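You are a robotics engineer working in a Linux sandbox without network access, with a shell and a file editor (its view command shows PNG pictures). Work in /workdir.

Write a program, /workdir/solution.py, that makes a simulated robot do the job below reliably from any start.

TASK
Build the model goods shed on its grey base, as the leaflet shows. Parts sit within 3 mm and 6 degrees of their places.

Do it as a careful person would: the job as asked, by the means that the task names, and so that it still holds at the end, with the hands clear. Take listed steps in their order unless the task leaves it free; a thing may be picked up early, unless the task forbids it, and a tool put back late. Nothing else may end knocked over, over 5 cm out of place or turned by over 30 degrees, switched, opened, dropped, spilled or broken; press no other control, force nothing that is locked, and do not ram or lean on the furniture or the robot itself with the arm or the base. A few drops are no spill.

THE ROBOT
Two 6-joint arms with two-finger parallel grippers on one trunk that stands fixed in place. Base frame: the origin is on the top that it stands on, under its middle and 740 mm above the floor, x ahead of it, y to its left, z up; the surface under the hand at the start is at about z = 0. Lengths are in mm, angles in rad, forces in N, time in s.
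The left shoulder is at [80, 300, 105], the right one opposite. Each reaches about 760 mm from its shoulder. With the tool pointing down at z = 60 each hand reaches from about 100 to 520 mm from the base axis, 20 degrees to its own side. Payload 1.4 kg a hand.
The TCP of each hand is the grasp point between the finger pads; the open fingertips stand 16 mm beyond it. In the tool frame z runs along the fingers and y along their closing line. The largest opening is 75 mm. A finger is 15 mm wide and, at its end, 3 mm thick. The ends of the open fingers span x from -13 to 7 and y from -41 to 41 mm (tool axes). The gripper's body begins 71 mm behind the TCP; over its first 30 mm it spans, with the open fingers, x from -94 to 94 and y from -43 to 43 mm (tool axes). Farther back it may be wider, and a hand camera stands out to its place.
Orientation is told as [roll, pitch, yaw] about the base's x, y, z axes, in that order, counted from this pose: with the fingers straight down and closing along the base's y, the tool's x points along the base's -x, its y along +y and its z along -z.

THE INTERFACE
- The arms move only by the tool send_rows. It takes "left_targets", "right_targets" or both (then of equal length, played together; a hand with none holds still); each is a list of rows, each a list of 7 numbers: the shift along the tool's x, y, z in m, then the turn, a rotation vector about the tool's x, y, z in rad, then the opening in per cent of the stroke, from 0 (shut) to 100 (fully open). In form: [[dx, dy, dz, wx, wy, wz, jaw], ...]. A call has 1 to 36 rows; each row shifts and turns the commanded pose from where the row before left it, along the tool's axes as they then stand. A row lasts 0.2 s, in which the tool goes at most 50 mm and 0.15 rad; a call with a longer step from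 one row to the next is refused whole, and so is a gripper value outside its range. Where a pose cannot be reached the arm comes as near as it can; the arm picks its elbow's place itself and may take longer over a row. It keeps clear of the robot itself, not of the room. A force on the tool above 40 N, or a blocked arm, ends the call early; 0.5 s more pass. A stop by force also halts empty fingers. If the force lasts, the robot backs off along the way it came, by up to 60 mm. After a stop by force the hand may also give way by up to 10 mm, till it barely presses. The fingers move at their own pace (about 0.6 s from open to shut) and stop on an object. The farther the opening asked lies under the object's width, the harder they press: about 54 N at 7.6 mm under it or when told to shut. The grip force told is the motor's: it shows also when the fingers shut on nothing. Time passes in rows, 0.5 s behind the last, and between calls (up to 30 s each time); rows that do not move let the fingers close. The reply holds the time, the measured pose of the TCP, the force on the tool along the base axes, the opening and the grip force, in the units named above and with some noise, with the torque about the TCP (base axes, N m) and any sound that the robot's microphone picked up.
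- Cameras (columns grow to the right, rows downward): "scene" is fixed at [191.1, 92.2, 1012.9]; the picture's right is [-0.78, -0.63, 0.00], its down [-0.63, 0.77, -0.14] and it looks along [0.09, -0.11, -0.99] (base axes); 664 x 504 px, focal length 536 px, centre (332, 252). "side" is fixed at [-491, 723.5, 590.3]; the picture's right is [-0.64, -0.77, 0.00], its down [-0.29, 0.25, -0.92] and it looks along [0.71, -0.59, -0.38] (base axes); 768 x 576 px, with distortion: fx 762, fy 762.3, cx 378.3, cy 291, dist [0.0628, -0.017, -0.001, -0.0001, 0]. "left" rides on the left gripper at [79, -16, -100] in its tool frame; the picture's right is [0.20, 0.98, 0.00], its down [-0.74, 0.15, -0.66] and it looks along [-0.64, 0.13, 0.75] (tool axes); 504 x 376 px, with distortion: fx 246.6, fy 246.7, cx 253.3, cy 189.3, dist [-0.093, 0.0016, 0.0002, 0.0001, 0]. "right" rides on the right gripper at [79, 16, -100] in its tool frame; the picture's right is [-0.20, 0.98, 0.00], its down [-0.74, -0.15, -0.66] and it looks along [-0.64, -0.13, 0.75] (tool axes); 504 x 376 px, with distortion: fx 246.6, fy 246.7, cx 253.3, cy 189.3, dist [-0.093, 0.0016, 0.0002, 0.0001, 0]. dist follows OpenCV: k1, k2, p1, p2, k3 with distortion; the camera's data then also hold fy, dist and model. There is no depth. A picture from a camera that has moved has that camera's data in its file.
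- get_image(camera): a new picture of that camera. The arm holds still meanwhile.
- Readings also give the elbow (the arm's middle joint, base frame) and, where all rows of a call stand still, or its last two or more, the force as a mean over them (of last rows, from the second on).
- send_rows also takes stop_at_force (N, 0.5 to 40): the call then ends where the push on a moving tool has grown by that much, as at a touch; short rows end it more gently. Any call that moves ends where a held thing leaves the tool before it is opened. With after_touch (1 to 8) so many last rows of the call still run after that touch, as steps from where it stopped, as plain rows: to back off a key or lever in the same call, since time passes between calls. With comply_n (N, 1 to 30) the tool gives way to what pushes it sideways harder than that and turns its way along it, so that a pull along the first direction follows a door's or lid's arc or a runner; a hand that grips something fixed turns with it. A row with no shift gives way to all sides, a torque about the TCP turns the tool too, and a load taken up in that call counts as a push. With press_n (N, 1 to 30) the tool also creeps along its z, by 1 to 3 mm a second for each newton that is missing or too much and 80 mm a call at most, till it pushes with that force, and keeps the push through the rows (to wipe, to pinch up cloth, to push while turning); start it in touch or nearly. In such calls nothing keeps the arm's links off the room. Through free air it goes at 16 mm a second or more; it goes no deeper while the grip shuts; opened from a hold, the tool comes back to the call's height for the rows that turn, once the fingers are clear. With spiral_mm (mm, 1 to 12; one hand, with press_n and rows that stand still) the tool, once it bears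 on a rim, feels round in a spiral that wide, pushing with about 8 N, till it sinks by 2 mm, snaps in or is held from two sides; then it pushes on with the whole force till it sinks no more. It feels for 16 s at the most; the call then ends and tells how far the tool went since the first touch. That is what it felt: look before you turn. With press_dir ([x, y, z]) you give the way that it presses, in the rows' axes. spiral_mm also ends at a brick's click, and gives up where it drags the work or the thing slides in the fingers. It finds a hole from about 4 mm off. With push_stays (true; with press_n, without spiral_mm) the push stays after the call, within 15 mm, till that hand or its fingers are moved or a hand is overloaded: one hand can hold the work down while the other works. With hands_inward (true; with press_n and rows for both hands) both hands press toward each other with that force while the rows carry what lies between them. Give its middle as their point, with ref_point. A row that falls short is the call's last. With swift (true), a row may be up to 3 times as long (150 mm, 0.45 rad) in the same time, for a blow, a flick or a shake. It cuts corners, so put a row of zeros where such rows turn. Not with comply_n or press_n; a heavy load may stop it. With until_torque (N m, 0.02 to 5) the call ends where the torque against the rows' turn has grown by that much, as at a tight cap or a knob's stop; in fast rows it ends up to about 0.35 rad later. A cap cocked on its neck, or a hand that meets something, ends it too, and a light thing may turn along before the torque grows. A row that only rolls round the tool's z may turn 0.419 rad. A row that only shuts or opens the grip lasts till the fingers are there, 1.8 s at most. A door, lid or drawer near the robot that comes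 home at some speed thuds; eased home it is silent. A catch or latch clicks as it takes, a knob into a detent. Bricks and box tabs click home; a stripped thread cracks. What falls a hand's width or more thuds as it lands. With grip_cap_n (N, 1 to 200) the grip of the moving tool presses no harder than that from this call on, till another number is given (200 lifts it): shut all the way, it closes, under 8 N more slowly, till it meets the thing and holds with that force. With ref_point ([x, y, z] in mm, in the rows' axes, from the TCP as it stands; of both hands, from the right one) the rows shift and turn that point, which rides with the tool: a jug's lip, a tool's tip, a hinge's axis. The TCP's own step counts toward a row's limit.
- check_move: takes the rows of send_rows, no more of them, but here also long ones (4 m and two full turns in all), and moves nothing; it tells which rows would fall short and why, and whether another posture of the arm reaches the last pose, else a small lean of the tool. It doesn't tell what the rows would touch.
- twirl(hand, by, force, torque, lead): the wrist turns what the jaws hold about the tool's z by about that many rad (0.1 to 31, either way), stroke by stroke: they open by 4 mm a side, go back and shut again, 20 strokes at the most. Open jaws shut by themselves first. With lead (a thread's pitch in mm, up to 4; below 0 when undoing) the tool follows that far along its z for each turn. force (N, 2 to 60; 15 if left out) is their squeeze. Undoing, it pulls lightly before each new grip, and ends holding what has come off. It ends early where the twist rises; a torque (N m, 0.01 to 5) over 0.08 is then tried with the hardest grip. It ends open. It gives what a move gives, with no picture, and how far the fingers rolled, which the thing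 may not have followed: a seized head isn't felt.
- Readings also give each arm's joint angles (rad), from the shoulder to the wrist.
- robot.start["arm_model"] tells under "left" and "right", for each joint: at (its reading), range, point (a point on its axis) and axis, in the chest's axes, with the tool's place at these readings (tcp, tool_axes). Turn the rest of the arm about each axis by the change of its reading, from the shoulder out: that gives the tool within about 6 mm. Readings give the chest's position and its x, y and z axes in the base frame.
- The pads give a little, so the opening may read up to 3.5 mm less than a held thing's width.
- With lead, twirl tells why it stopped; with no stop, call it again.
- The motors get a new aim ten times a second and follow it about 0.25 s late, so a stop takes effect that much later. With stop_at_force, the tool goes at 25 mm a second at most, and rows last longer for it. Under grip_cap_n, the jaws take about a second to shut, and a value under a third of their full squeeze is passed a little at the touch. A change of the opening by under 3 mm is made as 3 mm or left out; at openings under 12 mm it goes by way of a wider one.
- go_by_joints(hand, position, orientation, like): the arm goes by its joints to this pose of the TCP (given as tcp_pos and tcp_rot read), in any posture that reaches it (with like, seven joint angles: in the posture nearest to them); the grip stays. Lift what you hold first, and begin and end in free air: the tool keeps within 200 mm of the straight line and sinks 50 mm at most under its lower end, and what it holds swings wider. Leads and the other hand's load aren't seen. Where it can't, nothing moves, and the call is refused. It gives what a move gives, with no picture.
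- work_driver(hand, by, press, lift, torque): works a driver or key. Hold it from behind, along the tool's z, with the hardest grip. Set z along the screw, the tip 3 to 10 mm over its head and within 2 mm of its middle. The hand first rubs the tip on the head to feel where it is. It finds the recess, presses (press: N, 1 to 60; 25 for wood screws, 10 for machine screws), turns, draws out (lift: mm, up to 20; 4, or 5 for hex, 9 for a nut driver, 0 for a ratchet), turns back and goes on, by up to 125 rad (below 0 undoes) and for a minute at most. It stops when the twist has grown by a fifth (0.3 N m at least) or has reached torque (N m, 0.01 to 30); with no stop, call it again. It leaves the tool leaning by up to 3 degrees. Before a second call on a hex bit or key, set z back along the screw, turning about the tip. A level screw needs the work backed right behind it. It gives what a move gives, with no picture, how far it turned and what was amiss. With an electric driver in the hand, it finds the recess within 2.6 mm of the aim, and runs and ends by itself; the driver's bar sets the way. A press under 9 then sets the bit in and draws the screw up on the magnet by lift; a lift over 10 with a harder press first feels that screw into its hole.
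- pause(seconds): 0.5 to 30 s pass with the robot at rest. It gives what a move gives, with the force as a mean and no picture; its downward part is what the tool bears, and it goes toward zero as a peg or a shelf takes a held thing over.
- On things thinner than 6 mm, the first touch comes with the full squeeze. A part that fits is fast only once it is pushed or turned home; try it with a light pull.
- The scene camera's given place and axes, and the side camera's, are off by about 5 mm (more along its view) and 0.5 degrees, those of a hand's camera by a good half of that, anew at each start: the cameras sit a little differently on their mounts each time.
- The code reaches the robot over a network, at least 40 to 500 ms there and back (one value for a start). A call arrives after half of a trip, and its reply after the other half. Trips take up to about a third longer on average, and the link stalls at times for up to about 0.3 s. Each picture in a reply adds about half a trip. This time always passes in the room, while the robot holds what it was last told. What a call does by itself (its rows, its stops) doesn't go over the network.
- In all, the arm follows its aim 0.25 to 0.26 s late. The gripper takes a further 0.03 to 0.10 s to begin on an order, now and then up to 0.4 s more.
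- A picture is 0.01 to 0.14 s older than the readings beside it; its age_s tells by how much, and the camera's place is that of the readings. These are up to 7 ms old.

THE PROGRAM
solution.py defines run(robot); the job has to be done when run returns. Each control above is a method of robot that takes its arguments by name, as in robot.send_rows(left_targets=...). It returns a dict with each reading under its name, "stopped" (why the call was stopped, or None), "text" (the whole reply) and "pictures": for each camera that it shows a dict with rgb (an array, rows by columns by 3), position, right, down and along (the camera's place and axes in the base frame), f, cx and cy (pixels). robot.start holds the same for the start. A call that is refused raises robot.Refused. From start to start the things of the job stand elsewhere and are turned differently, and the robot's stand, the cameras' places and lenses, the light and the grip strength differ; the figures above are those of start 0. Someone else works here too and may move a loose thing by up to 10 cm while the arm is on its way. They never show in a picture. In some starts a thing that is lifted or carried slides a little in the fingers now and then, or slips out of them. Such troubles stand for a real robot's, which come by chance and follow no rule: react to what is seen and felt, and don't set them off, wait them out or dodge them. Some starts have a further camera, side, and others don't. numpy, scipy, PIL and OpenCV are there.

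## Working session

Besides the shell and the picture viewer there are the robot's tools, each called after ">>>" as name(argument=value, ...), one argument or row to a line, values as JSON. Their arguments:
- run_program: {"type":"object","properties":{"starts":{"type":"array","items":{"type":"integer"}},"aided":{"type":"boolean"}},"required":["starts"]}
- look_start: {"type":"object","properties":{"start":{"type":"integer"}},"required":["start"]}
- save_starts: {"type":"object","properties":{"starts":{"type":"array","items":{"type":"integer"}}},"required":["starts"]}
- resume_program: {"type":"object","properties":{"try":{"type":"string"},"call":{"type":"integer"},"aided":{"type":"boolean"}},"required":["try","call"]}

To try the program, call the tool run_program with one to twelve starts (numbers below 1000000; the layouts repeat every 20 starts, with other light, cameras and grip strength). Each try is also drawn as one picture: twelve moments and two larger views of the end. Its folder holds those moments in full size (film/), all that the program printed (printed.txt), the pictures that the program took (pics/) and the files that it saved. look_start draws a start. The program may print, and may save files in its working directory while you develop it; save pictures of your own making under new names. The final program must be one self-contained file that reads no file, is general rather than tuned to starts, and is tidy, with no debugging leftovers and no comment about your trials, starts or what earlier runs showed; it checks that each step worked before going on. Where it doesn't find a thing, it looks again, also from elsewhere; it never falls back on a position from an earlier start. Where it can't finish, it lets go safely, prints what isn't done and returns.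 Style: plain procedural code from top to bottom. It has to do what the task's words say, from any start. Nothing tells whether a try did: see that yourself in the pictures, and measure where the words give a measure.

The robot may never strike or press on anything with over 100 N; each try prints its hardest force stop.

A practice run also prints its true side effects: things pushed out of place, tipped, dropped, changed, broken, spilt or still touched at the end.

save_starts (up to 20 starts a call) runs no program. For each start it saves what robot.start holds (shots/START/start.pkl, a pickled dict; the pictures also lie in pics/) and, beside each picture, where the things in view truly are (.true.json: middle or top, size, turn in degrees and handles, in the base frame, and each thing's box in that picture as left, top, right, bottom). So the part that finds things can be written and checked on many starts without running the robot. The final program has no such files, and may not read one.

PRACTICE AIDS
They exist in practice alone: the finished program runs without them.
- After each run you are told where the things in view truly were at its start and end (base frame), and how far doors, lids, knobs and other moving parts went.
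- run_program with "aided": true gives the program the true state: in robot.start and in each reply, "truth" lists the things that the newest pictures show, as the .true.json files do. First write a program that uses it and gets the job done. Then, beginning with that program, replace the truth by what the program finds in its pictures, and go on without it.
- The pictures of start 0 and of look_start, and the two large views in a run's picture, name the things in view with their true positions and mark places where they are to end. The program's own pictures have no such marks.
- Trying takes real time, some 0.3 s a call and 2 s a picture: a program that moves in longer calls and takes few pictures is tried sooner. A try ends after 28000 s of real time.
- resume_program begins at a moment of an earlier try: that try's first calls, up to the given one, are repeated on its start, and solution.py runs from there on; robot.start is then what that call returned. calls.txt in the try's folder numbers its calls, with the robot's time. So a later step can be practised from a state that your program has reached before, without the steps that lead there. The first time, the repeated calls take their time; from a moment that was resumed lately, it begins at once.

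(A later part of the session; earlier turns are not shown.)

```bash
cd /workdir; cat dev/src/f_arms.py dev/src/g_plan.py
```

```text
# ---------------------------------------------------------------- the arms

HANDS = {"left": 1, "right": -1}
ARMS = {}
FOOT = (60.0, 300.0, 105.0)
SHOULDER, UPPER_ARM, FOREARM, FOREARM_BEND, WRIST = 20.0, 264.0, 252.24, 0.2402, 74.1
DOWN = np.diag([-1.0, 1.0, -1.0, 1.0])
WRIST_TO_TCP = at(44.0, 0.0, 166.2)
LOWEST = np.array([-2.58, -1.536, 0.45, -1.536, -1.536, -2.059])
HIGHEST = np.array([2.58, 2.059, 3.054, 1.536, 1.536, 2.059])
FRICTION = np.array([0.006, 0.019, 0.017, 0.014, 0.012, 0.011])  # how far each joint trails its aim
STROKE = 75.0
ERROR_KINDS = {"zero": [0.02, 0.04, 0.04, 0.05, 0.04, 0.03],
               "sag": [1e-4, 0.008, 0.008, 0.012, 0.012, 1e-4],
               "play": [0.003, 1e-4, 1e-4, 0.001, 0.001, 0.001]}
UNMODELLED = spread(1.0, 1.0, 1.0, 0.25, 0.25, 0.25)
JITTER = spread(0.4, 0.4, 0.3, 0.08, 0.08, 0.08)


def links(q):
    """The poses of upper arm, forearm, wrist and TCP on the arm's foot, at these joint angles."""
    q = np.moveaxis(q, -1, 0)
    upper = turn("z", q[0]) @ at(x=SHOULDER) @ turn("y", q[1])
    fore = upper @ at(z=UPPER_ARM) @ turn("y", q[2] - FOREARM_BEND)
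    wrist = fore @ at(z=FOREARM) @ turn("y", q[3] + FOREARM_BEND) @ at(z=WRIST) @ turn("y", -np.pi)
    return upper, fore, wrist, wrist @ turn("x", q[4]) @ turn("z", q[5]) @ DOWN @ WRIST_TO_TCP


def joints_for(T):
    """The joint angles for these poses of the TCP on the arm's foot; nan where out of reach."""
    W = T @ inverse(WRIST_TO_TCP) @ DOWN
    heading = np.arctan2(W[..., 1, 3], W[..., 0, 3])
    M = turn("z", -heading) @ W
    pitch = np.arctan2(M[..., 0, 2], M[..., 2, 2]) + np.pi
    out, up = M[..., 0, 3] - SHOULDER - WRIST * np.sin(pitch), M[..., 2, 3] - WRIST * np.cos(pitch)
    cosine = (out ** 2 + up ** 2 - UPPER_ARM ** 2 - FOREARM ** 2) / (2 * UPPER_ARM * FOREARM)
    bend = np.arccos(np.where(np.abs(cosine) < 1, cosine, np.nan))
    shoulder = np.arctan2(out, up) - np.arctan2(FOREARM * np.sin(bend), UPPER_ARM + FOREARM * np.cos(bend))
    return np.stack([heading, shoulder, bend + FOREARM_BEND, pitch - shoulder - bend - FOREARM_BEND,
                     np.arcsin(np.clip(-M[..., 1, 2], -1, 1)), np.arctan2(M[..., 1, 0], M[..., 1, 1])], -1)


def jacobian(q):
    """The shift and turn of the TCP, in the tool's axes, for each joint's turn."""
    D = inverse(links(q)[3]) @ links(q + 1e-5 * np.eye(6))[3]
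    return np.c_[D[:, :3, 3], D[:, 2, 1], D[:, 0, 2], D[:, 1, 0]].T / 1e-5


def foot_of(hand):
    return at(FOOT[0], FOOT[1] * HANDS[hand], FOOT[2])


def joints_at(hand, T):
    """The true joint angles that bring the TCP to these poses of the map."""
    return joints_for(inverse(where(hand + " foot")) @ T @ inverse(FRAMES[hand]["T"]))


def error_sizes(q, side):
    """How strongly each kind of joint error acts: always, by the hand's lever, by the last move."""
    heights = apply(links(q + 1e-4 * np.eye(7, 6))[3], [(-30, 0, -110)])[:, 0, 2]
    return {"zero": np.ones(6), "sag": (heights[6] - heights[:6]) / 1e-4 / 300, "play": side}


def joint_errors(hand, q, side):
    """How far the joints truly are from their readings."""
    return sum(FRAMES[f"{hand} {kind}"]["errors"] * size for kind, size in error_sizes(q, side).items())


def place_arm(hand):
    """Sets the arm's frame by its readings and by what is known of their errors."""
    arm = ARMS[hand]
    arm["q"] = arm["read"] + joint_errors(hand, arm["read"], arm["side"])
    sizes, J = error_sizes(arm["read"], arm["side"]), jacobian(arm["q"])
    FRAMES[hand + " arm"].update(T=links(arm["q"])[3],
                                 gain=sum(J * size @ FRAMES[f"{hand} {kind}"]["gain"] for kind, size in sizes.items()))


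def room_in_joints(hand, q):
    """How far the joints stay inside their ranges, truly and by their readings."""
    read = q - FRAMES[hand + " zero"]["errors"]
    room = np.minimum(np.minimum(q, read - FRICTION) - LOWEST, HIGHEST - np.maximum(q, read + FRICTION))
    return np.nan_to_num(room.min(-1), nan=-1.0)


def take_joints(hand, read):
    """Takes in new joint readings; what the error model misses fades as the posture changes."""
    arm, rows = ARMS[hand], FRAMES[hand]["rows"]
    way = length(read - arm["read"])
    if way > 0.003:
        kept = np.exp(-way / 0.8)
        FRAMES[hand]["T"] = nudge(kept * offset(np.eye(4), FRAMES[hand]["T"]))
        COV[rows, :] *= kept
        COV[:, rows] *= kept
        loosen(hand, (1 - kept ** 2) * UNMODELLED + JITTER)
    arm["read"] = read
    place_arm(hand)


def read_pose(reply, hand):
    turned = Rotation.from_euler("xyz", reply[hand + "_tcp_rot"]).as_matrix()
    return pose(turned, reply[hand + "_tcp_pos"]) @ DOWN


def take_readings(reply):
    for hand, arm in ARMS.items():
        take_joints(hand, joints_for(inverse(foot_of(hand)) @ read_pose(reply, hand)))
        arm["opening"] = reply[hand + "_opening"]
        for side in (-1, 1):
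            put(f"{hand} finger {side}", at(y=side * arm["opening"] / 2), spread(0, 0.3, 0, 0, 0, 0), hand, FINGERS[side])


def enter_arms(start):
    for hand in HANDS:
        T = read_pose(start, hand)
        ARMS[hand] = {"read": joints_for(inverse(foot_of(hand)) @ T), "side": np.zeros(6), "bias": np.zeros(6), "band": FRICTION,
                      "jaw": STROKE, "held": None, "mount": inverse(T) @ camera_pose(start["pictures"][hand])}
        for kind, sizes in ERROR_KINDS.items():
            put(f"{hand} {kind}", np.eye(4), np.diag(np.square(sizes)))
        put(hand + " foot", foot_of(hand), spread(20, 20, 20, 0.4, 0.4, 0))
        put(hand + " arm", np.eye(4), np.zeros((6, 6)), hand + " foot")
        put(hand, np.eye(4), UNMODELLED, hand + " arm")
        put(hand + " grip", np.eye(4), np.zeros((6, 6)), hand)
        put(hand + " camera", ARMS[hand]["mount"], spread(2.2, 2.2, 2.8, 0.3, 0.3, 0.3), hand)
    take_readings(start)
    for hand in HANDS:
        settle(hand, where(hand), (6, 6, 6, 30, 30, 30))


# ---------------------------------------------------------------- moving

def set_aim(robot, hand):
    """Makes the pose that the arm reads its commanded pose, from which the next rows count."""
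    arm = ARMS[hand]
    arm["aim"] = np.clip(arm["read"], LOWEST + 0.01, HIGHEST - 0.01)
    T = foot_of(hand) @ links(arm["aim"])[3] @ DOWN
    try:
        take_readings(robot.go_by_joints(hand=hand, position=T[:3, 3].tolist(),
                                         orientation=Rotation.from_matrix(T[:3, :3]).as_euler("xyz").tolist()))
    except robot.Refused:
        pass


def send_aims(robot, hand, aims, rest, **options):
    """Plays these joint aims as rows. False if the robot ended that early."""
    arm, rows = ARMS[hand], []
    jaw = float(np.clip(arm["jaw"] / STROKE, 0, 1) * 100)
    for aim in aims:
        T = links(np.linspace(arm["aim"], aim, 9))[3]
        count = int(max(max(length(step[:3]) / 42, length(step[3:]) / 0.13) for step in map(offset, T, T[1:])) * 8) + 1
        T = links(np.linspace(arm["aim"], aim, count + 1))[3]
        rows += [[*(step * (0.001, 0.001, 0.001, 1, 1, 1)).tolist(), jaw] for step in map(offset, T, T[1:])]
        arm["aim"] = aim
    rows += [[0.0] * 6 + [jaw]] * rest
    for first in range(0, len(rows), 36):
        reply = robot.send_rows(**{hand + "_targets": rows[first:first + 36]}, **options)
        take_readings(reply)
        if reply["stopped"] or "out of reach" in reply["text"]:
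            set_aim(robot, hand)
            return False
    return True


def aims_along(hand, path):
    """The aims that lead the true joints along a path: each leads its joint by the friction."""
    arm = ARMS[hand]
    here, aim, aims = arm["q"], arm["aim"], []
    for q in path:
        moves = np.abs(q - here) > 0.0015
        side = np.where(moves, np.sign(q - here), arm["side"])
        lead = side * arm["band"] + arm["bias"] - joint_errors(hand, q - arm["q"] + arm["read"], side)
        if (side != arm["side"]).any():
            aims.append(np.where(moves, here + lead - 0.15 * side * arm["band"], aim))
        here, aim, arm["side"] = np.where(moves, q, here), np.where(moves, q + lead, aim), side
        aims.append(aim)
    return np.clip(aims, LOWEST + 0.003, HIGHEST - 0.003)


def follow(robot, hand, path, rest=3, free=True):
    """Leads the arm along a path of true joint angles; in free air, learns how far it trails."""
    arm = ARMS[hand]
    before = arm["read"]
    done = send_aims(robot, hand, aims_along(hand, path), rest)
    if done and free and rest > 1:
        trailed = arm["aim"] - arm["read"] - arm["side"] * arm["band"] - arm["bias"]
        trailed = np.clip(trailed, -0.008, 0.008) * (np.abs(arm["read"] - before) > 0.003)
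        arm["bias"] = arm["bias"] + 0.2 * trailed
        arm["band"] = np.clip(arm["band"] + 0.12 * trailed * arm["side"], 0.4 * FRICTION, 2 * FRICTION)
    return done


def line(hand, A, B, step=12.0):
    """The joint angles along a straight line of the TCP, without its first pose."""
    way = offset(A, B)
    count = int(max(length(way[:3]) / step, length(way[3:]) / 0.08)) + 1
    return joints_at(hand, np.array([A @ nudge(way * k / count) for k in range(1, count + 1)]))


def go_straight(robot, hand, T, step=12.0, **options):
    path = line(hand, where(hand), T, step)
    return not np.isnan(path).any() and follow(robot, hand, path, **options)


def set_jaws(robot, hand, opening, **options):
    ARMS[hand]["jaw"] = opening
    return send_aims(robot, hand, [], 2, **options)


# ---------------------------------------------------------------- keeping clear

def finger_balls():
    """Balls (x, y, z, radius) that fill the finger on the +y side, with its pad at y = 0."""
    heights, backs, thicknesses = np.array(FINGER_SECTIONS[::-1])[:, [0, 2, 4]].T
    balls = []
    for z in (13.5, 8, 1, -7, -16, -27, -40, -55, -72):
        radius = max(np.interp(z, heights, thicknesses) / 2, 2.0)
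        front, back = 7.5 - radius, np.interp(z, heights, backs) + 0.7 * radius
        count = int((front - back) / max(8.0, 1.6 * radius)) + 2
        balls += [(x, radius, z, radius) for x in np.linspace(back, front, count)]
    return np.array(balls)


FINGER_BALLS = finger_balls()
BODY_BALLS = np.array([(x, y, -80, 22) for x in (-72, -44, -14) for y in (-25, 0, 25)]
                      + [(-44, 0, -125, 32), (-44, 0, -166, 34), (0, 0, -135, 14), (40, 0, -122, 16), (80, 0, -108, 22)], float)
LINK_BALLS = [np.array(balls, float) for balls in (
    [(0, 0, z, 42) for z in (90, 150, 210, 264)],
    [(-30, 0, z, 40) for z in (40, 100, 160, 220)],
    [(0, 0, WRIST, 42), (0, 0, 35, 36), (62, 0, 18, 40)])]
FIXTURES = {}


def hand_balls(hand, opening):
    fingers = FINGER_BALLS + (0, opening / 2, 0, 0)
    body = BODY_BALLS.copy()
    body[-2:, 1] = HANDS[hand] * np.array([-8, -16])
    return np.concatenate([fingers, fingers * (1, -1, 1, 1), body])


def moved_hull(planes, T):
    normals = planes[:, :3] @ T[:3, :3].T
    return np.c_[normals, planes[:, 3] - normals @ T[:3, 3]]


def hulls_of(names):
    return [moved_hull(planes, where(name)) for name in names for planes in FRAMES[name]["form"]["hulls"]]


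def obstacles(hand, skip=()):
    """The planes of the convex hulls that this arm must keep clear of, apart from these things."""
    fixed = [hull for name, hulls in FIXTURES.items() if name != hand for hull in hulls]
    return fixed + hulls_of([name for name in scenery() if name not in skip])


def gaps(centres, radii, hulls):
    """For each set of balls, the least gap to these hulls."""
    points = centres.reshape(-1, 3).T.astype(np.float32)
    least = np.full(points.shape[1], 1e3, np.float32)
    for planes in hulls:
        planes = planes.astype(np.float32)
        least = np.minimum(least, (planes[:, :3] @ points + planes[:, 3:]).max(0))
    return (least.reshape(centres.shape[:-1]) - radii).min(-1)


def clearance(hand, q, opening, hulls, load=None):
    """The least gap, at each of these joint angles, between the room and the arm with its load,
    which is given as points in the tool's axes."""
    *arm, tool = [where(hand + " foot") @ T for T in links(q)]
    balls = hand_balls(hand, opening)
    if load is not None:
        balls = np.concatenate([np.c_[load, np.zeros(len(load))], balls])
    centres = np.concatenate([apply(T, some[:, :3]) for T, some in zip([tool @ FRAMES[hand]["T"], *arm], [balls, *LINK_BALLS])], -2)
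    radii = np.concatenate([some[:, 3] for some in [balls, *LINK_BALLS]])
    body = slice(len(balls) - len(BODY_BALLS), len(balls))
    upper_arm = centres[..., None, len(balls):len(balls) + 4, :]
    own = (length(centres[..., body, None, :] - upper_arm).min(-1) - radii[body]).min(-1) - 50
    beyond_shoulder = np.arange(len(radii)) != len(balls)
    return np.minimum(own, gaps(centres[..., beyond_shoulder, :], radii[beyond_shoulder], hulls))


def load_of(hand):
    name = ARMS[hand]["held"]
    return apply(where(name, hand), FRAMES[name]["form"]["outline"]) if name else None


def route(hand, goal):
    """Joint angles to pass on the way to the goal, high enough to clear the room; None if none do."""
    start, hulls, load = ARMS[hand]["q"], obstacles(hand), load_of(hand)
    opening = max(ARMS[hand]["opening"], ARMS[hand]["jaw"])
    ends = clearance(hand, np.array([start, goal]), opening, hulls, load)
    raised = [(a, b) for a in (0, 0.12, 0.25, 0.45) for b in (0, 0.12, 0.25, 0.45)]
    vias = np.array([start, goal]) - np.array(raised)[..., None] * (0, 1, 0, 0, 0, 0)
    best = None
    for _ in range(6):
        corners = np.concatenate([np.tile(start, (len(vias), 1, 1)), vias, np.tile(goal, (len(vias), 1, 1))], 1)
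        q = np.concatenate([np.linspace(corners[:, k], corners[:, k + 1], count, axis=1) for k, count in enumerate((8, 30, 8))], 1)
        way = np.cumsum(length(np.diff(q, axis=1, prepend=q[:, :1]) * (1, 1, 1, 0.6, 0.6, 0.3)), 1) * 330
        wanted = np.minimum(ends[0] + 0.25 * way, ends[1] + 0.25 * (way[:, -1:] - way)) - 2
        lack = (np.minimum(wanted, 25.0) - clearance(hand, q, opening, hulls, load)).max(1)
        cost = way[:, -1] + 60 * np.maximum(lack, 0) + 1e4 * (room_in_joints(hand, vias).min(1) < -0.03)
        k = cost.argmin()
        if best is None or cost[k] < best[0]:
            best = cost[k], lack[k], vias[k]
        if best[1] <= 1:
            break
        vias = best[2] + RANDOM.normal(size=(24, 2, 6)) * (0.12, 0.15, 0.2, 0.2, 0.1, 0.2) * RANDOM.uniform(0.2, 1.5, (24, 1, 1))
    return [*best[2], goal] if best[1] < 8 else None


def pass_through(robot, hand, goal):
    """Brings the arm to these joint angles, clear of the room; a move that ends early is planned anew."""
    for _ in range(3):
        path = None if np.isnan(goal).any() else route(hand, goal)
        if path is not None and follow(robot, hand, np.repeat(path, (2, 2, 1), axis=0)):
            return True
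    return False


def park(robot, hand):
    """Swings the arm out to its side, where it is out of the way and hides nothing."""
    parked = np.array([2.3 * HANDS[hand], -0.1, 1.4, 1.3, 0.0, 0.0])
    return np.abs(ARMS[hand]["q"] - parked).max() < 0.2 or pass_through(robot, hand, parked)


def travel(robot, hand, goal):
    return all(park(robot, other) for other in HANDS if other != hand) and pass_through(robot, hand, goal)


def enter_fixtures(scene_camera):
    """The table, the arms' columns and the trunk with the pole that leans toward the fixed camera."""
    FIXTURES["table"] = [np.array([[0, 0, 1.0, 0]])]
    FIXTURES["trunk"] = [drum(52, (0, 110), "lead", sides=10)["planes"],
                         solid([(x + k * scene_camera[0], y + k * scene_camera[1], k * scene_camera[2])
                                for x in (-45, 45) for y in (-45, 45) for k in (0, 0.6)], "lead")["planes"]]
    FIXTURES["columns"] = [moved_hull(part["planes"], at(FOOT[0], FOOT[1] * side)) for side in HANDS.values()
                           for part in (drum(55, (0, 140), "lead", sides=10), block(70, 204, (0, 8), "lead"))]
    for hand in HANDS:
        FIXTURES[hand] = [moved_hull(drum(75, (0, 430), "lead", sides=10)["planes"], at(*foot_of(hand)[:2, 3]))]
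```

```bash
cd /workdir; cat dev/src/h_find.py dev/src/h_look.py
```

```text
# ---------------------------------------------------------------- finding things

WORK_AREA = np.array([(0.0, -760.0), (660.0, 760.0)])
COLOUR_DOUBT = np.array([0.7, 0.28, 0.28], np.float32)


def mismatch(tones, wanted):
    """From 0 to about 2: how unlike these tones are."""
    return 0.5 * np.log1p(np.square((tones - wanted) / COLOUR_DOUBT).sum(-1))


def pixel_grid(low, high, stride):
    """The middles of the squares of stride by stride pixels, from the low square up to the high one."""
    return (np.stack(np.meshgrid(np.arange(low[0], high[0]), np.arange(low[1], high[1])), -1) + 0.5) * stride - 0.5


def exposed(colours, gain):
    """The tones that usual colours get in a picture with this gain for red, green and blue."""
    return tone(np.minimum((colours + 25.0) * gain - 25, 255)).astype(np.float32)


def colour_gain(rgb, choices):
    """The gain under which most pixels show their colour of one of the choices, and each choice shows."""
    def worth(gain):
        return sum(np.exp(-4 * mismatch(tone(rgb), exposed(colours, gain))).sum() ** 0.5 for colours in choices)

    best = max(np.concatenate([((rgb + 25) / (colours + 25))[::len(rgb) // 40 + 1] for colours in choices]), key=worth)
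    for size in (0.06, 0.03):
        best = max([best, *best * np.exp(RANDOM.normal(0, size, (25, 1)) + RANDOM.normal(0, size / 4, (25, 3)))], key=worth)
    return best


def compare(view, names, stride):
    """The picture's tones, how badly these things explain them, how high those stand there, and the colour gain."""
    C, size = where(view["camera"]), view["size"] // stride
    directions = rays(view, pixel_grid((0, 0), size, stride).reshape(-1, 2))
    depth, _, colours = cast(C, directions, names)
    points = apply(C, directions * depth[:, None])
    rgb = cv2.resize(view["rgb"][:size[1] * stride, :size[0] * stride], size, interpolation=cv2.INTER_AREA)
    inside = np.flatnonzero(((points[:, :2] > WORK_AREA[0]) & (points[:, :2] < WORK_AREA[1])).all(1))
    some = RANDOM.choice(inside, 3000) if len(inside) else np.arange(len(points))
    choices = [colours[some]] if "mat" in names else [colours[some], np.array(PAINTS["mat"][0])]
    gain = colour_gain(rgb.reshape(-1, 3)[some], choices)
    tones = tone(rgb)
    return (tones, mismatch(tones, exposed(colours, gain).reshape(tones.shape)), points[:, 2].reshape(tones.shape[:2])), gain


def slide(view, name, compared, gain, stride, reach):
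    """Slides the likeness of a thing over the picture by up to so many squares.

    Returns how much better, up to 1, it explains the picture at its best, and the shift on the table to there.
    """
    C, names = where(view["camera"]), family(name)
    outline = np.concatenate([apply(where(other), FRAMES[other]["form"]["outline"]) for other in names])
    pixels = project(view, apply(inverse(C), outline)) / stride
    low, high = pixels.min(0).astype(int) - 5, pixels.max(0).astype(int) + 7
    grid = pixel_grid(low, high, stride)
    _, owner, colour = cast(C, rays(view, grid.reshape(-1, 2)), names)
    inside = (owner >= 0).reshape(grid.shape[:2]).astype(np.float32)
    rim = cv2.dilate(inside, np.ones((11, 11))) - cv2.dilate(inside, np.ones((5, 5)))
    rows, columns = [np.arange(low[k] - reach, high[k] + reach) for k in (1, 0)]
    tones, miss, height = [image[np.ix_(rows.clip(0, len(image) - 1), columns.clip(0, image.shape[1] - 1))] for image in compared]
    shown = (height < outline[:, 2].max()) * np.outer(rows == rows.clip(0, len(compared[1]) - 1), columns == columns.clip(0, compared[1].shape[1] - 1))
    score = -(name != "leaflet") * 0.7 * cv2.matchTemplate(miss * shown, rim, cv2.TM_CCORR) / rim.sum()
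    _, firsts, shade = np.unique(colour @ (1, 512, 512 ** 2) * (owner >= 0), return_index=True, return_inverse=True)
    for k in range(1, len(firsts)):
        better = (miss - mismatch(tones, exposed(colour[firsts[k]], gain))) * shown
        score += cv2.matchTemplate(better, (shade == k).reshape(inside.shape).astype(np.float32), cv2.TM_CCORR) / inside.sum()
    _, best, _, spot = cv2.minMaxLoc(score)
    middle = outline.mean(0)
    way = C[:3, :3] @ rays(view, project(view, apply(inverse(C), [middle]))[0] + (np.array(spot) - reach) * stride)
    return best, C[:3, 3] + way * (middle[2] - C[2, 3]) / way[2] - middle


def candidates(view, name, rests, area):
    """The poses, with scores and the best first, in which the picture may show a thing: it rests in
    one of the given poses, turned about the vertical by up to the angle given with it, and within this area."""
    frame, C, kept = FRAMES[name], where(view["camera"]), FRAMES[name]["T"]
    size = (frame["form"]["high"] - frame["form"]["low"])[:2]
    pixel = C[2, 3] / view["focal"][0]
    stride, cell = int(np.sqrt(size.prod()) / pixel / 35) + 1, 0.09 * C[2, 3] + 0.1 * size.max()
    others = [other for other in things() if other not in family(name)]
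    compared, gain = compare(view, others, stride)
    taken = hulls_of(set(others) - {"mat"}) + FIXTURES["trunk"] + FIXTURES["columns"]
    cells = np.stack(np.meshgrid(*[np.linspace(a, b, int((b - a) / cell) * 2 + 3)[1::2] for a, b in area.T], 0), -1).reshape(-1, 3)
    seen = apply(inverse(C), cells)
    cells = cells[(seen[:, 2] > 0.5 * length(seen)) & (np.abs(project(view, seen) / view["size"] - 0.5) < 0.56).all(1)]

    def attempt(T, reach):
        frame["T"] = T
        score, shift = slide(view, name, compared, gain, stride, int(reach / pixel / stride) + 1)
        T = at(*shift) @ T
        free = score > 0 and (T[:2, 3] > area[0]).all() and (T[:2, 3] < area[1]).all() and gaps(apply(T, [frame["form"]["outline"].mean(0)]), 0, taken) > 0
        return score if free else -1.0, T

    found, step = [], 30 * DEG * min(1.0, (size.min() / size.max()) ** 0.5 * 1.2)
    for middle, (rest, span) in itertools.product(cells, rests):
        yaws = np.linspace(-span, span, int(2 * span / step) + 2)[:-1] + span / (int(2 * span / step) + 1)
        found += [max((attempt(at(*middle, yaw) @ rest, 0.75 * cell) for yaw in yaws), key=first)]
    found = sorted(found, key=first, reverse=True)[:4]
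    for turned in (0.33 * step, 0.11 * step):
        found = [max((attempt(pose(rotation((0, 0, k * turned)) @ T[:3, :3], T[:3, 3]), 0.15 * cell) for k in (-1, 0, 1)), key=first)
                 for _, T in found]
    frame["T"] = kept
    return sorted(found, key=first, reverse=True)


def first(pair):
    return pair[0]


# ---------------------------------------------------------------- looking

# How far each loose thing must be turned each way to show all its looks, in degrees.
YAW_SPANS = {"base": 180, "roof": 180, "beam": 90, "chimney": 45, "barrel": 0, "vent": 90, "pot": 0,
             "post rack": 90, "wall rack": 180, "mat": 5, "leaflet": 10}
TWINS = {"base": 180, "roof": 180, "vent": 90}  # turned by this, they look much the same from afar
ROUGHLY = spread(6, 6, 0.3, 0.05, 0.05, 4)
REFUTED = []


def picture(robot, camera):
    shot = robot.get_image(camera=camera)["pictures"][camera]
    if camera in HANDS:
        take_joints(camera, joints_for(inverse(foot_of(camera)) @ camera_pose(shot) @ inverse(ARMS[camera]["mount"])))
    return make_view(camera + " camera", shot)


def share_of(shown, names):
    """The share of the edges of these things that a fit has found; 0 if hardly any are in view."""
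    counts, shares = np.array([shown.get(name, (0, 0)) for name in names], float).reshape(-1, 2).T
    return counts @ shares / counts.sum() if counts.sum() >= 20 else 0.0


def confirm(view, names):
    """Fits these things to the picture and keeps the fit if their edges show. Things that
    spoil it are left out and count as unsure from then on. Returns the things that show."""
    before = remember()
    shown = fit(view, names) if names else {}
    missed = [name for name, (count, share) in shown.items() if count >= 40 and share < 0.2]
    rest = [name for name in names if name not in missed]
    if missed and share_of(shown, rest) > 0.4:
        recall(before)
        shown = fit(view, rest)
    if share_of(shown, rest) <= 0.4:
        recall(before)
        return []
    for name in missed:
        FRAMES[name]["sure"] = False
    return [name for name in rest if share_of(shown, [name]) > 0.4]


def spot(view, name, poses, cov):
    """Seeks a thing, with all that is on it, round these poses and their twins. Returns the share of it that shows."""
    before, results = remember(), [(0.0, None)]
    for T, twin in itertools.product(poses, {0, TWINS.get(name, 0)}):
        FRAMES[name]["T"] = T @ turn("z", twin * DEG)
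        loosen(name, cov)
        fit(view, family(name))
        results.append((share_of(fit(view, family(name)), family(name)), remember()))
        recall(before)
    share, best = max(results, key=first)
    if share > 0.45:
        recall(best)
        for other in family(name):
            FRAMES[other]["sure"] = True
    return share


def look(robot, hand, name):
    """Takes a picture and corrects the map by it. True if it shows this thing, and what the hand holds."""
    view, held = picture(robot, hand), ARMS[hand]["held"]
    if held and not confirm(view, [held]):
        loosen(hand + " grip", spread(4, 0, 4, 0, 8, 0))
        if spot(view, held, [FRAMES[held]["T"]], 0 * ROUGHLY) <= 0.45:
            return False
    shown = confirm(view, [other for other in scenery() if FRAMES[other]["sure"]])
    if FRAMES[name]["sure"] and set(shown) & set(family(name)):
        return True
    if FRAMES[name]["parent"] or held:
        return spot(view, name, [FRAMES[name]["T"]], 0.05 * ROUGHLY) > 0.45
    before, T = remember(), FRAMES[name]["T"]
    if spot(view, name, [T], ROUGHLY) < 0.75:
        recall(before)
        near = candidates(view, name, [(np.eye(4), YAW_SPANS[name] * DEG)], T[:2, 3] + [(-110, -110), (110, 110)])
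        spot(view, name, [T] + [other for score, other in near[:2] if score > 0], ROUGHLY)
    return FRAMES[name]["sure"]


def viewpoint(points, hands, skip=()):
    """A hand and joint angles from which its camera has these points in good view, or None."""
    middle, size = points.mean(0), length(np.ptp(points, axis=0))
    count, best = 600, []
    for hand in hands:
        tilt, aside = RANDOM.normal(-5, 15, count) * DEG, RANDOM.normal(0, 8, count) * DEG
        farther = 1 + 0.8 * RANDOM.random(count) ** 2
        T = turn("z", RANDOM.uniform(-np.pi, np.pi, count)) @ turn("x", aside) @ turn("y", tilt) @ DOWN
        sight = unit(RANDOM.normal((0, -0.33, 1), (0.12, 0.06, 0), (count, 3))) * ((150 + 0.35 * size) * farther)[:, None]
        T[:, :3, 3] = middle - apply(T @ FRAMES[hand + " camera"]["T"], sight[:, None])[:, 0]
        q = joints_at(hand, T)
        usable = np.flatnonzero(room_in_joints(hand, q) > 0.05)
        if not len(usable):
            continue
        margin = 15 + 2 * min(doubt(hand)[2], 12)
        usable = usable[clearance(hand, q[usable], STROKE, obstacles(hand), load_of(hand)) > margin]
        cost = 3 * farther + np.abs(tilt) + np.abs(aside) + 0.15 * length(np.nan_to_num(q) - ARMS[hand]["q"])
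        for k in usable[np.argsort(cost[usable])[:10]]:
            C = T[k] @ FRAMES[hand + " camera"]["T"]
            seen = apply(inverse(C), points)
            depth, _, _ = cast(C, seen / seen[:, 2:], [name for name in scenery() if name not in skip])
            best.append((cost[k] + 4 * np.mean(depth < seen[:, 2] - 2), hand, q[k]))
    return min(best, key=first)[1:] if best else None


def inspect(robot, name, hands=HANDS):
    """Looks at a thing from near by, and if need be from elsewhere. True if it is where it is mapped."""
    for _ in range(2):
        points = apply(where(name), FRAMES[name]["form"]["outline"])
        chosen = viewpoint(points, hands, family(name))
        if chosen:
            ARMS[chosen[0]]["jaw"] = STROKE
            if travel(robot, *chosen) and look(robot, chosen[0], name):
                return True
    return False


def seek(views, name, area):
    """Maps a thing where these pictures show it best, leaving out places that have proved empty."""
    put(name, np.eye(4), ROUGHLY, None, FORMS[kind_of(name)])
    found = [pair for view in views for pair in candidates(view, name, [(np.eye(4), YAW_SPANS[name] * DEG)], area)]
    found = [(score, T) for score, T in found
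             if score > 0 and all(other != name or length(T[:2, 3] - place) > 25 for other, place in REFUTED)]
    FRAMES[name].update(T=max(found, key=first)[1] if found else np.eye(4), absent=not found)
    return bool(found)


def round_the_mat():
    return np.clip(where("mat")[:2, 3] + [(-500, -400), (300, 400)], *WORK_AREA)


def overview(robot):
    for hand in HANDS:
        park(robot, hand)
    return [picture(robot, "scene")]


def sweep(robot):
    """Pictures that the hands take of the whole work area from above, each with its camera's pose."""
    views, (low, high) = [], round_the_mat()
    for x, y in itertools.product(np.linspace(low[0], high[0], 5)[1::2], np.linspace(low[1], high[1], 7)[1::2]):
        chosen = viewpoint(np.array([(x + a, y + b, 0) for a in (-140, 140) for b in (-140, 140)]), HANDS)
        if chosen and travel(robot, *chosen):
            view = picture(robot, chosen[0])
            confirm(view, [name for name in scenery() if FRAMES[name]["sure"]])
            put(f"lookout {len(views)}", where(view["camera"]), np.zeros((6, 6)))
            views.append({**view, "camera": f"lookout {len(views)}"})
    return views


def locate(robot, name):
    """Makes sure where a loose thing is, seeking it anew if it is not where it is mapped."""
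    views = []
    for looking in (overview, None, sweep, None, None, overview):
        if not FRAMES[name]["absent"]:
            if inspect(robot, name):
                return True
            REFUTED.append((name, where(name)[:2, 3]))
            FRAMES[name]["absent"] = True
        views = looking(robot) if looking else views
        seek(views, name, round_the_mat())
    return not FRAMES[name]["absent"] and inspect(robot, name)


def enter_kit():
    """The mat with the two racks on it, and the parts that stand in those."""
    put("mat", np.eye(4), ROUGHLY, None, FORMS["mat"])
    for rack, place in (("post rack", at(-98, -225)), ("wall rack", at(-53, 225))):
        put(rack, place, spread(2, 2, 0.3, 0.05, 0.05, 0.7), "mat", FORMS[rack])
    for number, hole in enumerate(RACK_HOLES, 1):
        put(f"post {number}", at(*hole, 4), spread(0.4, 0.4, 0.1, 0.2, 0.2, 0.6), "post rack", FORMS["post"])
    for name, slot in RACK_SLOTS.items():
        put(name, at(*slot, 4, np.pi / 2), spread(0.4, 0.4, 0.1, 0.4, 0.2, 0.6), "wall rack", FORMS[kind_of(name)])


def beside_the_mat():
    """Hulls for other people's work on either side of the mat: low things, tall things and leaflets."""
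    parts = [(360, block(340, 800, (0, 35), "lead")), (405, block(340, 800, (0, 110), "lead")),
             (450, plate([(155, 0), (310, 270), (410, 0)], 800, "lead"))]
    return [moved_hull(part["planes"], where("mat") @ at(y=side * (gap + 400))) for gap, part in parts for side in (-1, 1)]


def survey(robot):
    """Maps the work area from the fixed camera; returns whether the kit is there."""
    pictures = robot.start["pictures"]
    enter_arms(robot.start)
    enter_fixtures(pictures["scene"]["position"])
    put("scene camera", camera_pose(pictures["scene"]), np.zeros((6, 6)))
    FIXTURES["unknown"] = [box((150, 900), (-900, 900), (0, 100), "lead")["planes"]]
    for hand in HANDS:
        confirm(make_view(hand + " camera", pictures[hand]), [f"{hand} finger {side}" for side in FINGERS])
        set_aim(robot, hand)
    views = overview(robot)
    enter_kit()
    if not seek(views, "mat", WORK_AREA + [(200, 300), (-200, -300)]):
        return False
    seek(views, "leaflet", where("mat")[:2, 3] + [(60, -150), (220, 150)])
    FIXTURES["unknown"] = beside_the_mat()
    for name in ("base", "roof", "beam", "chimney", "barrel", "vent", "pot"):
        seek(views, name, round_the_mat())
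    return True
```

```bash
cd /workdir; cat dev/src/i_grasp.py dev/src/j_build.py; cat dev/main_dev.py; cat dev/dv.py
```

```text
# ---------------------------------------------------------------- choosing a grasp

# Where the fingers may take each kind of part: the point, the turn of their closing line from
# the part's y axis in degrees, and the part's width there.
HOLDS = {
    "post": [((0, 0, 60), across, 16) for across in (0, 90)],
    "plain": [((x, 0, z), 0, 5.5) for x in (-7, 0, 7) for z in (44, 54)],
    "window": [((x, 0, z), 0, 5.5) for x in (-7, 0, 7) for z in (44, 54)],
    "door": [((x, 0, 59), 0, 5.5) for x in (-7, 0, 7)],
    "gable": [((x, 0, z), 0, 5.5) for x in (-8, 0, 8) for z in (42, 54, 66)],
    "partition": [((x, 0, z), 0, 5.5) for x in (-8, 0, 8) for z in (42, 54, 66)],
    "beam": [((x, 0, 17.5), 0, 10) for x in (-42, -34, -26, 26, 34, 42)],
    "roof": [((0, 0, 55), 0, 12)],
    "chimney": [((0, 0, 37), across, 21.8) for across in (0, 90)],
    "vent": [((0, 0, 27), 0, 17), ((0, 0, 27), 90, 24.8)],
    "barrel": [((0, 0, 24), across, 21.4) for across in range(0, 180, 20)],
    "pot": [((0, 0, 24), across, 13.3) for across in range(0, 180, 20)],
}
LIFT = 45.0
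TAKING_ROOM, GIVING_ROOM = 18.0, 14.0  # by how much the fingers open wider than the part


def grasps(kind):
    """All poses of the TCP on a part of this kind, and the part's width at each."""
    tilts = turn("y", np.arange(-180, 180, 10) * DEG) @ DOWN
    poses = [at(*point, yaw=(across + half) * DEG) @ tilts for point, across, _ in HOLDS[kind] for half in (0, 180)]
    return np.concatenate(poses), np.repeat([width for *_, width in HOLDS[kind]], 2 * len(tilts))


def ease(hand, poses, heights, openings, hulls):
    """How well the hand gets to each pose from above: up to 1, and below 0 if it does not."""
    q = joints_at(hand, at(z=np.array(heights), yaw=np.zeros(len(heights))) @ poses[:, None])
    room = room_in_joints(hand, q).min(1)
    worth = np.full(len(poses), -99.0)
    for opening in np.unique(openings):
        some = (room > 0.01) & (poses[:, 2, 2] < -0.4) & (openings == opening)
        if some.any():
            gap = clearance(hand, q[some], opening, hulls).min(1)
            tilt = np.abs(np.arcsin(-poses[some, 2, 0]) - 5 * DEG)
            worth[some] = np.where(gap > 0.5, (np.minimum(gap, 12) / 24 + np.minimum(room[some], 0.12) / 0.24) * (1 - 0.4 * tilt), gap - 1)
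    return worth


def choose_grasp(name, targets, entry):
    """The best way to bring a part to one of these poses: its worth, the hand, the grasp, the
    part's width there and the number of the target."""
    poses, widths = grasps(kind_of(name))
    ways = []
    for hand in HANDS:
        hulls = obstacles(hand, family(name))
        taking = ease(hand, where(name) @ poses, (0, LIFT / 2, LIFT), widths + TAKING_ROOM, hulls)
        for number, target in enumerate(targets):
            giving = ease(hand, target @ poses, (0, entry / 2, entry + 10), widths + GIVING_ROOM, hulls)
            worth = np.minimum(taking, giving) + 0.2 * np.maximum(taking, giving) * (np.minimum(taking, giving) > 0)
            k = worth.argmax()
            ways.append((worth[k], hand, poses[k], widths[k], number))
    return max(ways, key=first)


# ---------------------------------------------------------------- taking and setting parts

# The leaflet's steps: the part, what it sits on, its seat there, in how many ways it looks the
# same when turned round, and how far above the seat it enters.
STEPS = [
    *[(f"post {number}", "base", at(x, y, 4), 4, 14) for number, (x, y) in enumerate(SOCKETS, 1)],
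    ("partition", "base", at(-10, 0, DECK, np.pi / 2), 2, 61),
    ("gable 1", "base", at(-78, 0, DECK, np.pi / 2), 2, 61),
    ("gable 2", "base", at(58, 0, DECK, np.pi / 2), 2, 61),
    ("plain", "base", at(-44, 40, DECK), 2, 61),
    ("window 1", "base", at(24, 40, DECK), 2, 61),
    ("door", "base", at(-44, -40, DECK), 2, 61),
    ("window 2", "base", at(24, -40, DECK), 2, 61),
    ("beam", "base", at(-10, 0, 98), 2, 12),
    ("roof", "base", at(-10, 0, 75), 1, 12),
    ("chimney", "roof", at(50, 0, 43.2), 4, 9),
    ("vent", "roof", at(-47, 0, 43.2), 2, 9),
    ("barrel", "base", at(85, -36, 14), 18, 4),
    ("pot", "chimney", at(0, 0, 33.3), 18, 8),
]
GRIP_FORCE = 35.0
IN_GRIP = spread(1.0, 0.2, 1.0, 0.4, 1.5, 0.4)
SLID = spread(1.0, 0.05, 1.0, 0.1, 1.5, 0.1)
BUMPED = spread(0.5, 0.5, 0.02, 0.01, 0.01, 0.3)
PRESSED = spread(1.0, 1.0, 1.5, 0.4, 0.4, 0.2)


def holds(hand):
    return ARMS[hand]["opening"] > ARMS[hand]["width"] - 4


def rise(robot, hand, height):
    """Lifts the hand straight up by this much, or as far as the joints allow."""
    path = line(hand, where(hand), at(z=height) @ where(hand))
    path = path[np.cumprod(room_in_joints(hand, path) > -0.01).astype(bool)]
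    return len(path) > 0 and follow(robot, hand, path, free=False)


def relax(robot, hand):
    """Takes the push off the arm without moving it."""
    arm = ARMS[hand]
    arm["side"] = np.zeros(6)
    send_aims(robot, hand, [arm["read"] + arm["bias"]], 1)


def take(robot, hand, name, grasp, width):
    """Picks a part up. True if the fingers hold it."""
    arm = ARMS[hand]
    arm["jaw"] = width + TAKING_ROOM
    if not travel(robot, hand, joints_at(hand, at(z=LIFT) @ where(name) @ grasp)):
        return False
    for height in (LIFT, LIFT, LIFT, 0, 0):
        miss = offset(where(hand), at(z=height) @ where(name) @ grasp)
        say("  take miss", height, six(miss), six(doubt(name, hand)))
        if height == LIFT and "seen" in arm and length(miss[:3]) < 4:
            continue
        if "seen" in arm and length(miss[:3]) < 1.5:
            break
        if "seen" in arm:
            go_straight(robot, hand, at(z=height) @ where(name) @ grasp)
        arm["seen"] = True
        if not look(robot, hand, name):
            del arm["seen"]
            rise(robot, hand, LIFT - height + 10)
            return False
    del arm["seen"]
    miss = offset(where(hand), where(name) @ grasp)
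    say("  close at", six(miss))
    relax(robot, hand)
    set_jaws(robot, hand, 0, grip_cap_n=GRIP_FORCE)
    send_aims(robot, hand, [], 4)
    say("  opening", arm["opening"], width)
    arm["width"] = width
    if not holds(hand) or arm["opening"] > width + 2:
        set_jaws(robot, hand, width + TAKING_ROOM)
        rise(robot, hand, LIFT)
        FRAMES[name]["sure"] = False
        return False
    if FRAMES[name]["parent"]:
        loosen(FRAMES[name]["parent"], BUMPED)
    put(hand + " grip", nudge(miss * (1, 0, 1, 0, 1, 0)), IN_GRIP, hand)
    put(name, inverse(grasp), np.zeros((6, 6)), hand + " grip")
    arm["held"] = name
    rise(robot, hand, max(LIFT, 110 - where(name)[2, 3]))
    return holds(hand)


def watch(robot, hand, support):
    """Looks at the held part and at what it is to sit on. True if both show."""
    loosen(hand + " grip", SLID)
    return holds(hand) and look(robot, hand, support)


def insert(robot, hand, name, support, seat, entry):
    """Brings the held part down into its seat. True if it has gone all the way."""
    def tool_at(height, aside=(0, 0)):
        return where(support) @ at(*aside, height) @ seat @ inverse(where(name, hand))

    def miss():
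        return offset(seat, where(name, support))

    def lower(heights, aside):
        path = joints_at(hand, np.array([tool_at(height, aside) for height in heights]))
        follow(robot, hand, path, free=False)
        say("  by readings", six(miss()))
        loosen(hand, PRESSED)
        loosen(support, BUMPED)
        seen = watch(robot, hand, support)
        say("  seen", six(miss()))
        loosen(hand, PRESSED)
        return seen

    if not travel(robot, hand, joints_at(hand, tool_at(entry + 10))) or not watch(robot, hand, support):
        return False
    say("  high", six(miss()), "grip", six(offset(np.eye(4), FRAMES[hand + " grip"]["T"])))
    for attempt in range(10):
        aside = RANDOM.normal(0, 0.08 * attempt, 2)
        go_straight(robot, hand, tool_at(entry + 5), step=6)
        say("  low by readings", six(miss()))
        if not watch(robot, hand, support):
            return False
        say("  low", six(miss()), six(doubt(name, support)), "grip", six(offset(np.eye(4), FRAMES[hand + " grip"]["T"])))
        if not lower(np.linspace(entry + 4, max(entry - 9, -4), 6), aside):
            return False
        if 2 < miss()[2] < entry - 4 and not lower(np.linspace(miss()[2], -3, int(miss()[2] / 6) + 2)[1:], (0, 0)):
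            return False
        if miss()[2] <= 2:
            say("TAPS", name, attempt + 1)
            return True
        rise(robot, hand, entry + 12 - miss()[2])
    return False


def let_go(robot, hand, support):
    """Opens the fingers, leaves the part on this support, and lifts the hand off it."""
    arm = ARMS[hand]
    name = arm["held"]
    relax(robot, hand)
    T = where(name, support)
    set_jaws(robot, hand, arm["width"] + GIVING_ROOM)
    arm["held"] = None
    put(name, T, spread(0.7, 0.7, 1.0, 1.2, 1.2, 1.2), support)
    rise(robot, hand, LIFT)


def seated(name, support, seat, ways):
    misses = [offset(seat @ turn("z", 2 * np.pi * k / ways), where(name, support)) for k in range(ways)]
    miss = min(misses, key=lambda six: abs(six[5]))
    say("  seated?", name, six(miss), six(doubt(name, support)))
    return FRAMES[name]["sure"] and length(miss[:3]) < 2.2 and length(miss[3:5]) < 4 * DEG


def build_step(robot, name, support, seat, ways, entry):
    seats = seat @ turn("z", np.arange(ways) * 2 * np.pi / ways)
    worth, hand, grasp, width, number = choose_grasp(name, where(support) @ seats, entry)
    say("STEP", name, hand, round(worth, 2), "tilt", round(np.arcsin(-grasp[2, 0]) / DEG), grasp[:3, 3])
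    if worth < 0 or not take(robot, hand, name, grasp, width):
        return False
    done = insert(robot, hand, name, support, seats[number], entry)
    let_go(robot, hand, support)
    look(robot, hand, name)
    return done and seated(name, support, seat, ways)
import sys; sys.path.insert(0,'/workdir/dev')
from dv import *
def run(robot):
  try:
    ok=survey(robot)
    for name in ("post rack","wall rack","base","roof","beam","chimney","barrel","vent","pot"):
        locate(robot,name)
    report(layout_here())
    for k,step in enumerate(STEPS):
        checkpoint(robot,k)
        if not build_step(robot,*step): break
  finally: dump()
"""dev harness: the core plus logging, aided map, overlays"""
import glob,pickle,json,sys,time,os
sys.path.insert(0,'/workdir/dev')
for _f in sorted(glob.glob('/workdir/dev/src/[a-z]_*.py')): exec(compile(open(_f).read(),_f,'exec'))
from camu import sheet,start
np.set_printoptions(precision=2,suppress=True,linewidth=200)
KIND={'goods shed base':'base','grooved timber post':'post','door panel':'door','window panel':'window','plain brick panel':'plain','plastered partition':'partition','brick gable':'gable','ridge beam':'beam','slate roof':'roof'}
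def truth_of(s): return json.load(open(f'/workdir/shots/{s%20}/pics/000_scene.true.json'))['things']
def aided_map(truth,leaf=((470,257),(507,-143))):
    x,y=truth[1]['centre'][0]+25,truth[1]['centre'][1]-48
    put('mat',at(x+98,y+225),spread(3,3,.1,.01,.01,.1),form=FORMS['mat'])
    put('post rack',at(x,y),spread(.5,.5,.1,.02,.02,.2),form=FORMS['post rack']);put('wall rack',at(x+45,y+450),spread(2,2,.1,.02,.02,.2),form=FORMS['wall rack'])
    n={}
    for t in truth:
        k=KIND[t['name']];n[k]=n.get(k,0)+1;name=f'{k} {n[k]}' if k in('post','window','gable') else k
        put(name,at(*t['centre'][:2],t['foot_top_z'][0],t['yaw']*DEG),spread(.7,.7,.1,.05,.05,.6) if k in('base','roof','beam') else spread(.6,.6,.1,.2,.2,.6),form=FORMS[k])
    A,B=np.array(leaf,float);u=unit(B-A);m=np.array([-u[1],u[0]])
    FIXTURES['leaflet']=[solid([(*(p+m*d),z) for p in(A-5*u,B+5*u) for d,z in((0,0),(150,262),(250,0))],'lead')['planes']]
LOG=[];_picture=picture;_fit=fit;T0=time.time()
def picture(robot,hand):
    v=_picture(robot,hand);LOG.append(dict(view={**v,'rgb':v['rgb'].astype(np.uint8),'slopes':{}},hand=hand,arms={h:dict(a) for h,a in ARMS.items()},before=small(remember()),fits=[]));v['n']=len(LOG)-1;return v
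def small(m): return m[0].astype(np.float32)[:6*len(m[1]),:6*len(m[1])].copy(),{n:{k:v for k,v in f.items() if k not in('form','gain')} for n,f in m[1].items()}
def fit(view,names):
    t=time.time();r=_fit(view,names)
    if 'n' in view: LOG[view['n']]['fits'].append((names,r,small(remember())[1]))
    say('  fit',view.get('n'),{k:(int(c),round(float(s),2)) for k,(c,s) in r.items() if c},f'{time.time()-t:.1f}s');return r
OUT=[]
def say(*a):
    OUT.append(' '.join(str(x) for x in a))
    if os.path.basename(os.getcwd())=='dev': print(OUT[-1])
    else: open('say.txt','a').write(f'[{time.time()-T0:.0f}] '+OUT[-1]+'\n')
def dump(): pickle.dump(LOG,open('log.pkl','wb'))
def rundir(n,s=''): return sorted(glob.glob(f'/workdir/runs/{n:03d}_*{s}'))[0]
def runlog(n,s=''): return pickle.load(open(rundir(n,s)+'/log.pkl','rb'))
def form_of(n): return FINGERS[int(n.split()[-1])] if 'finger' in n else FORMS.get(kind_of(n))
def load(l,k=None):
    """sets the map to before a logged picture (k None) or after its k-th fit"""
    cov,fr=l['before'];fr=fr if k is None or not l['fits'] else l['fits'][k][2]
    FRAMES.clear();COV[:]=0;COV[:len(cov),:len(cov)]=cov;ARMS.clear();ARMS.update({h:dict(a) for h,a in l['arms'].items()})
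    for n,f in fr.items(): FRAMES[n]={**f,'form':form_of(n),'gain':np.eye(len(COV))[f['rows']]}
    for h in HANDS: place_arm(h)
    return {**l['view'],'rgb':l['view']['rgb'].astype(np.float32),'slopes':{}}
def overlay(view,names,s=2,crop=None,gam=0.7):
    im=(255*(view['rgb']/255)**gam).astype(np.uint8);im=cv2.resize(im,None,fx=s,fy=s,interpolation=cv2.INTER_CUBIC)
    e=expected_edges(view,names) if names else {'index':[]}
    if len(e['index']):
        px,_=edge_pixels(view,e);m,w=measure(view,e,px,2.5)
        for p,a,b in zip(px,m,w): cv2.circle(im,tuple(int(round(v*16)) for v in (p+.5)*s-.5),14,(0,255,0) if abs(a)<1 and b>.3 else (255,255,0) if b>.3 else (255,0,255),-1,cv2.LINE_AA,4)
    return im if crop is None else im[int(crop[2]*s):int(crop[3]*s),int(crop[0]*s):int(crop[1]*s)]
def show(n,idx,s=1.5,cols=3,crop=(52,452,0,260),names=None,k=-1,st='',out='a'):
    L=runlog(n,st) if isinstance(n,int) else n;ims=[]
    for i in idx:
        v=load(L[i],k);ims.append(overlay(v,[x for x in things() if 'finger' not in x or L[i]['hand'] in x] if names is None else names,s,crop))
    sheet(ims,cols,f'/workdir/v/{out}.png',1,list(idx))
def rect(view,T,ax,ra,rb,off,s=8,gam=0.6,grid=10):
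    """view of the plane of thing pose T (camera axes) spanned by axes ax=(a,b); b is up"""
    a=np.arange(ra[0],ra[1],1/s);b=np.arange(rb[1],rb[0],-1/s);A,B=np.meshgrid(a,b);P=np.full((A.size,3),float(off));P[:,ax[0]]=A.ravel();P[:,ax[1]]=B.ravel()
    m=project(view,apply(T,P)).astype(np.float32).reshape(*A.shape,2)
    im=(255*(np.clip(cv2.remap(view['rgb'],m[...,0],m[...,1],cv2.INTER_CUBIC),0,255)/255.)**gam).astype(np.uint8)
    for x in range(-200,201,grid):
        for y in range(-200,201,grid): cv2.circle(im,(int((x-ra[0])*s),int((rb[1]-y)*s)),2 if x==0 or y==0 else 1,(0,255,255),-1)
    return im
def six(x): return np.r_[x[:3],x[3:]/DEG].round(2)
def begin(robot,layout):
    enter_arms(robot.start);enter_fixtures(robot.start['pictures']['scene']['position']);aided_map(truth_of(layout))
    for h in HANDS:
        confirm(make_view(h+' camera',robot.start['pictures'][h]),[f'{h} finger -1',f'{h} finger 1'],0.3);set_aim(robot,h)
        say(h,'mount',six(offset(ARMS[h]['mount'],FRAMES[h+' camera']['T'])))
def report(layout):
    tr={KIND[t['name']]:t for t in truth_of(layout)};P=np.array(truth_of(layout)[1]['centre'][:2])+(25,-48)
    d=where('post rack')[:2,3]-P
    say('rack off',d.round(1),round(yaw_of(where('post rack'))/DEG,1),'wall',(where('wall rack','post rack')[:2,3]).round(1),'mat',where('mat','post rack')[:2,3].round(1),'leaflet',(where('leaflet')[:2,3]-where('mat')[:2,3]).round())
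    W=at(*P)@inverse(where('post rack'))
    for n in('base','roof','beam'):
        T=W@where(n);say(' ',n,FRAMES[n]['sure'],(T[:2,3]-tr[n]['centre'][:2]).round(1),round(T[2,3],1),round((yaw_of(T)/DEG-tr[n]['yaw']+180)%360-180,1))
    say(' ',*[f"{n} {FRAMES[n]['sure']} {(W@where(n))[:3,3].round()} {yaw_of(where(n))/DEG:.0f}" for n in('chimney','barrel','vent','pot')])
def layout_here(): return int(os.getcwd().split('start')[-1])%20
def wrap(name,show=lambda r:r):
    f=globals()[name]
    def g(*a,**k):
        t=time.time();r=f(*a,**k);say(name,*[x for x in a if isinstance(x,str)],'->',show(r),f'{time.time()-t:.1f}s');return r
    globals()[name]=g
wrap('seek');wrap('spot');wrap('inspect');wrap('locate');wrap('pass_through');wrap('route',lambda r:r is not None);wrap('viewpoint',lambda r:r and r[0])
def checkpoint(robot,tag):
    """state for resume_program: the number of the last call is in calls.txt at this clock"""
    r=robot.pause(seconds=0.5);say('CHECKPOINT',tag,'clock',r['clock'])
    pickle.dump((remember()[0],{n:{k:v for k,v in f.items() if k not in('form',)} for n,f in FRAMES.items()},ARMS,FIXTURES,r['clock']),open(f'ck_{tag}.pkl','wb'))
def restore(path):
    cov,fr,arms,fx,_=pickle.load(open(path,'rb'));FRAMES.clear();COV[:]=cov;ARMS.clear();ARMS.update(arms);FIXTURES.clear();FIXTURES.update(fx)
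    for n,f in fr.items(): FRAMES[n]={**f,'form':form_of(n)}
wrap('take');wrap('insert');wrap('build_step')
```

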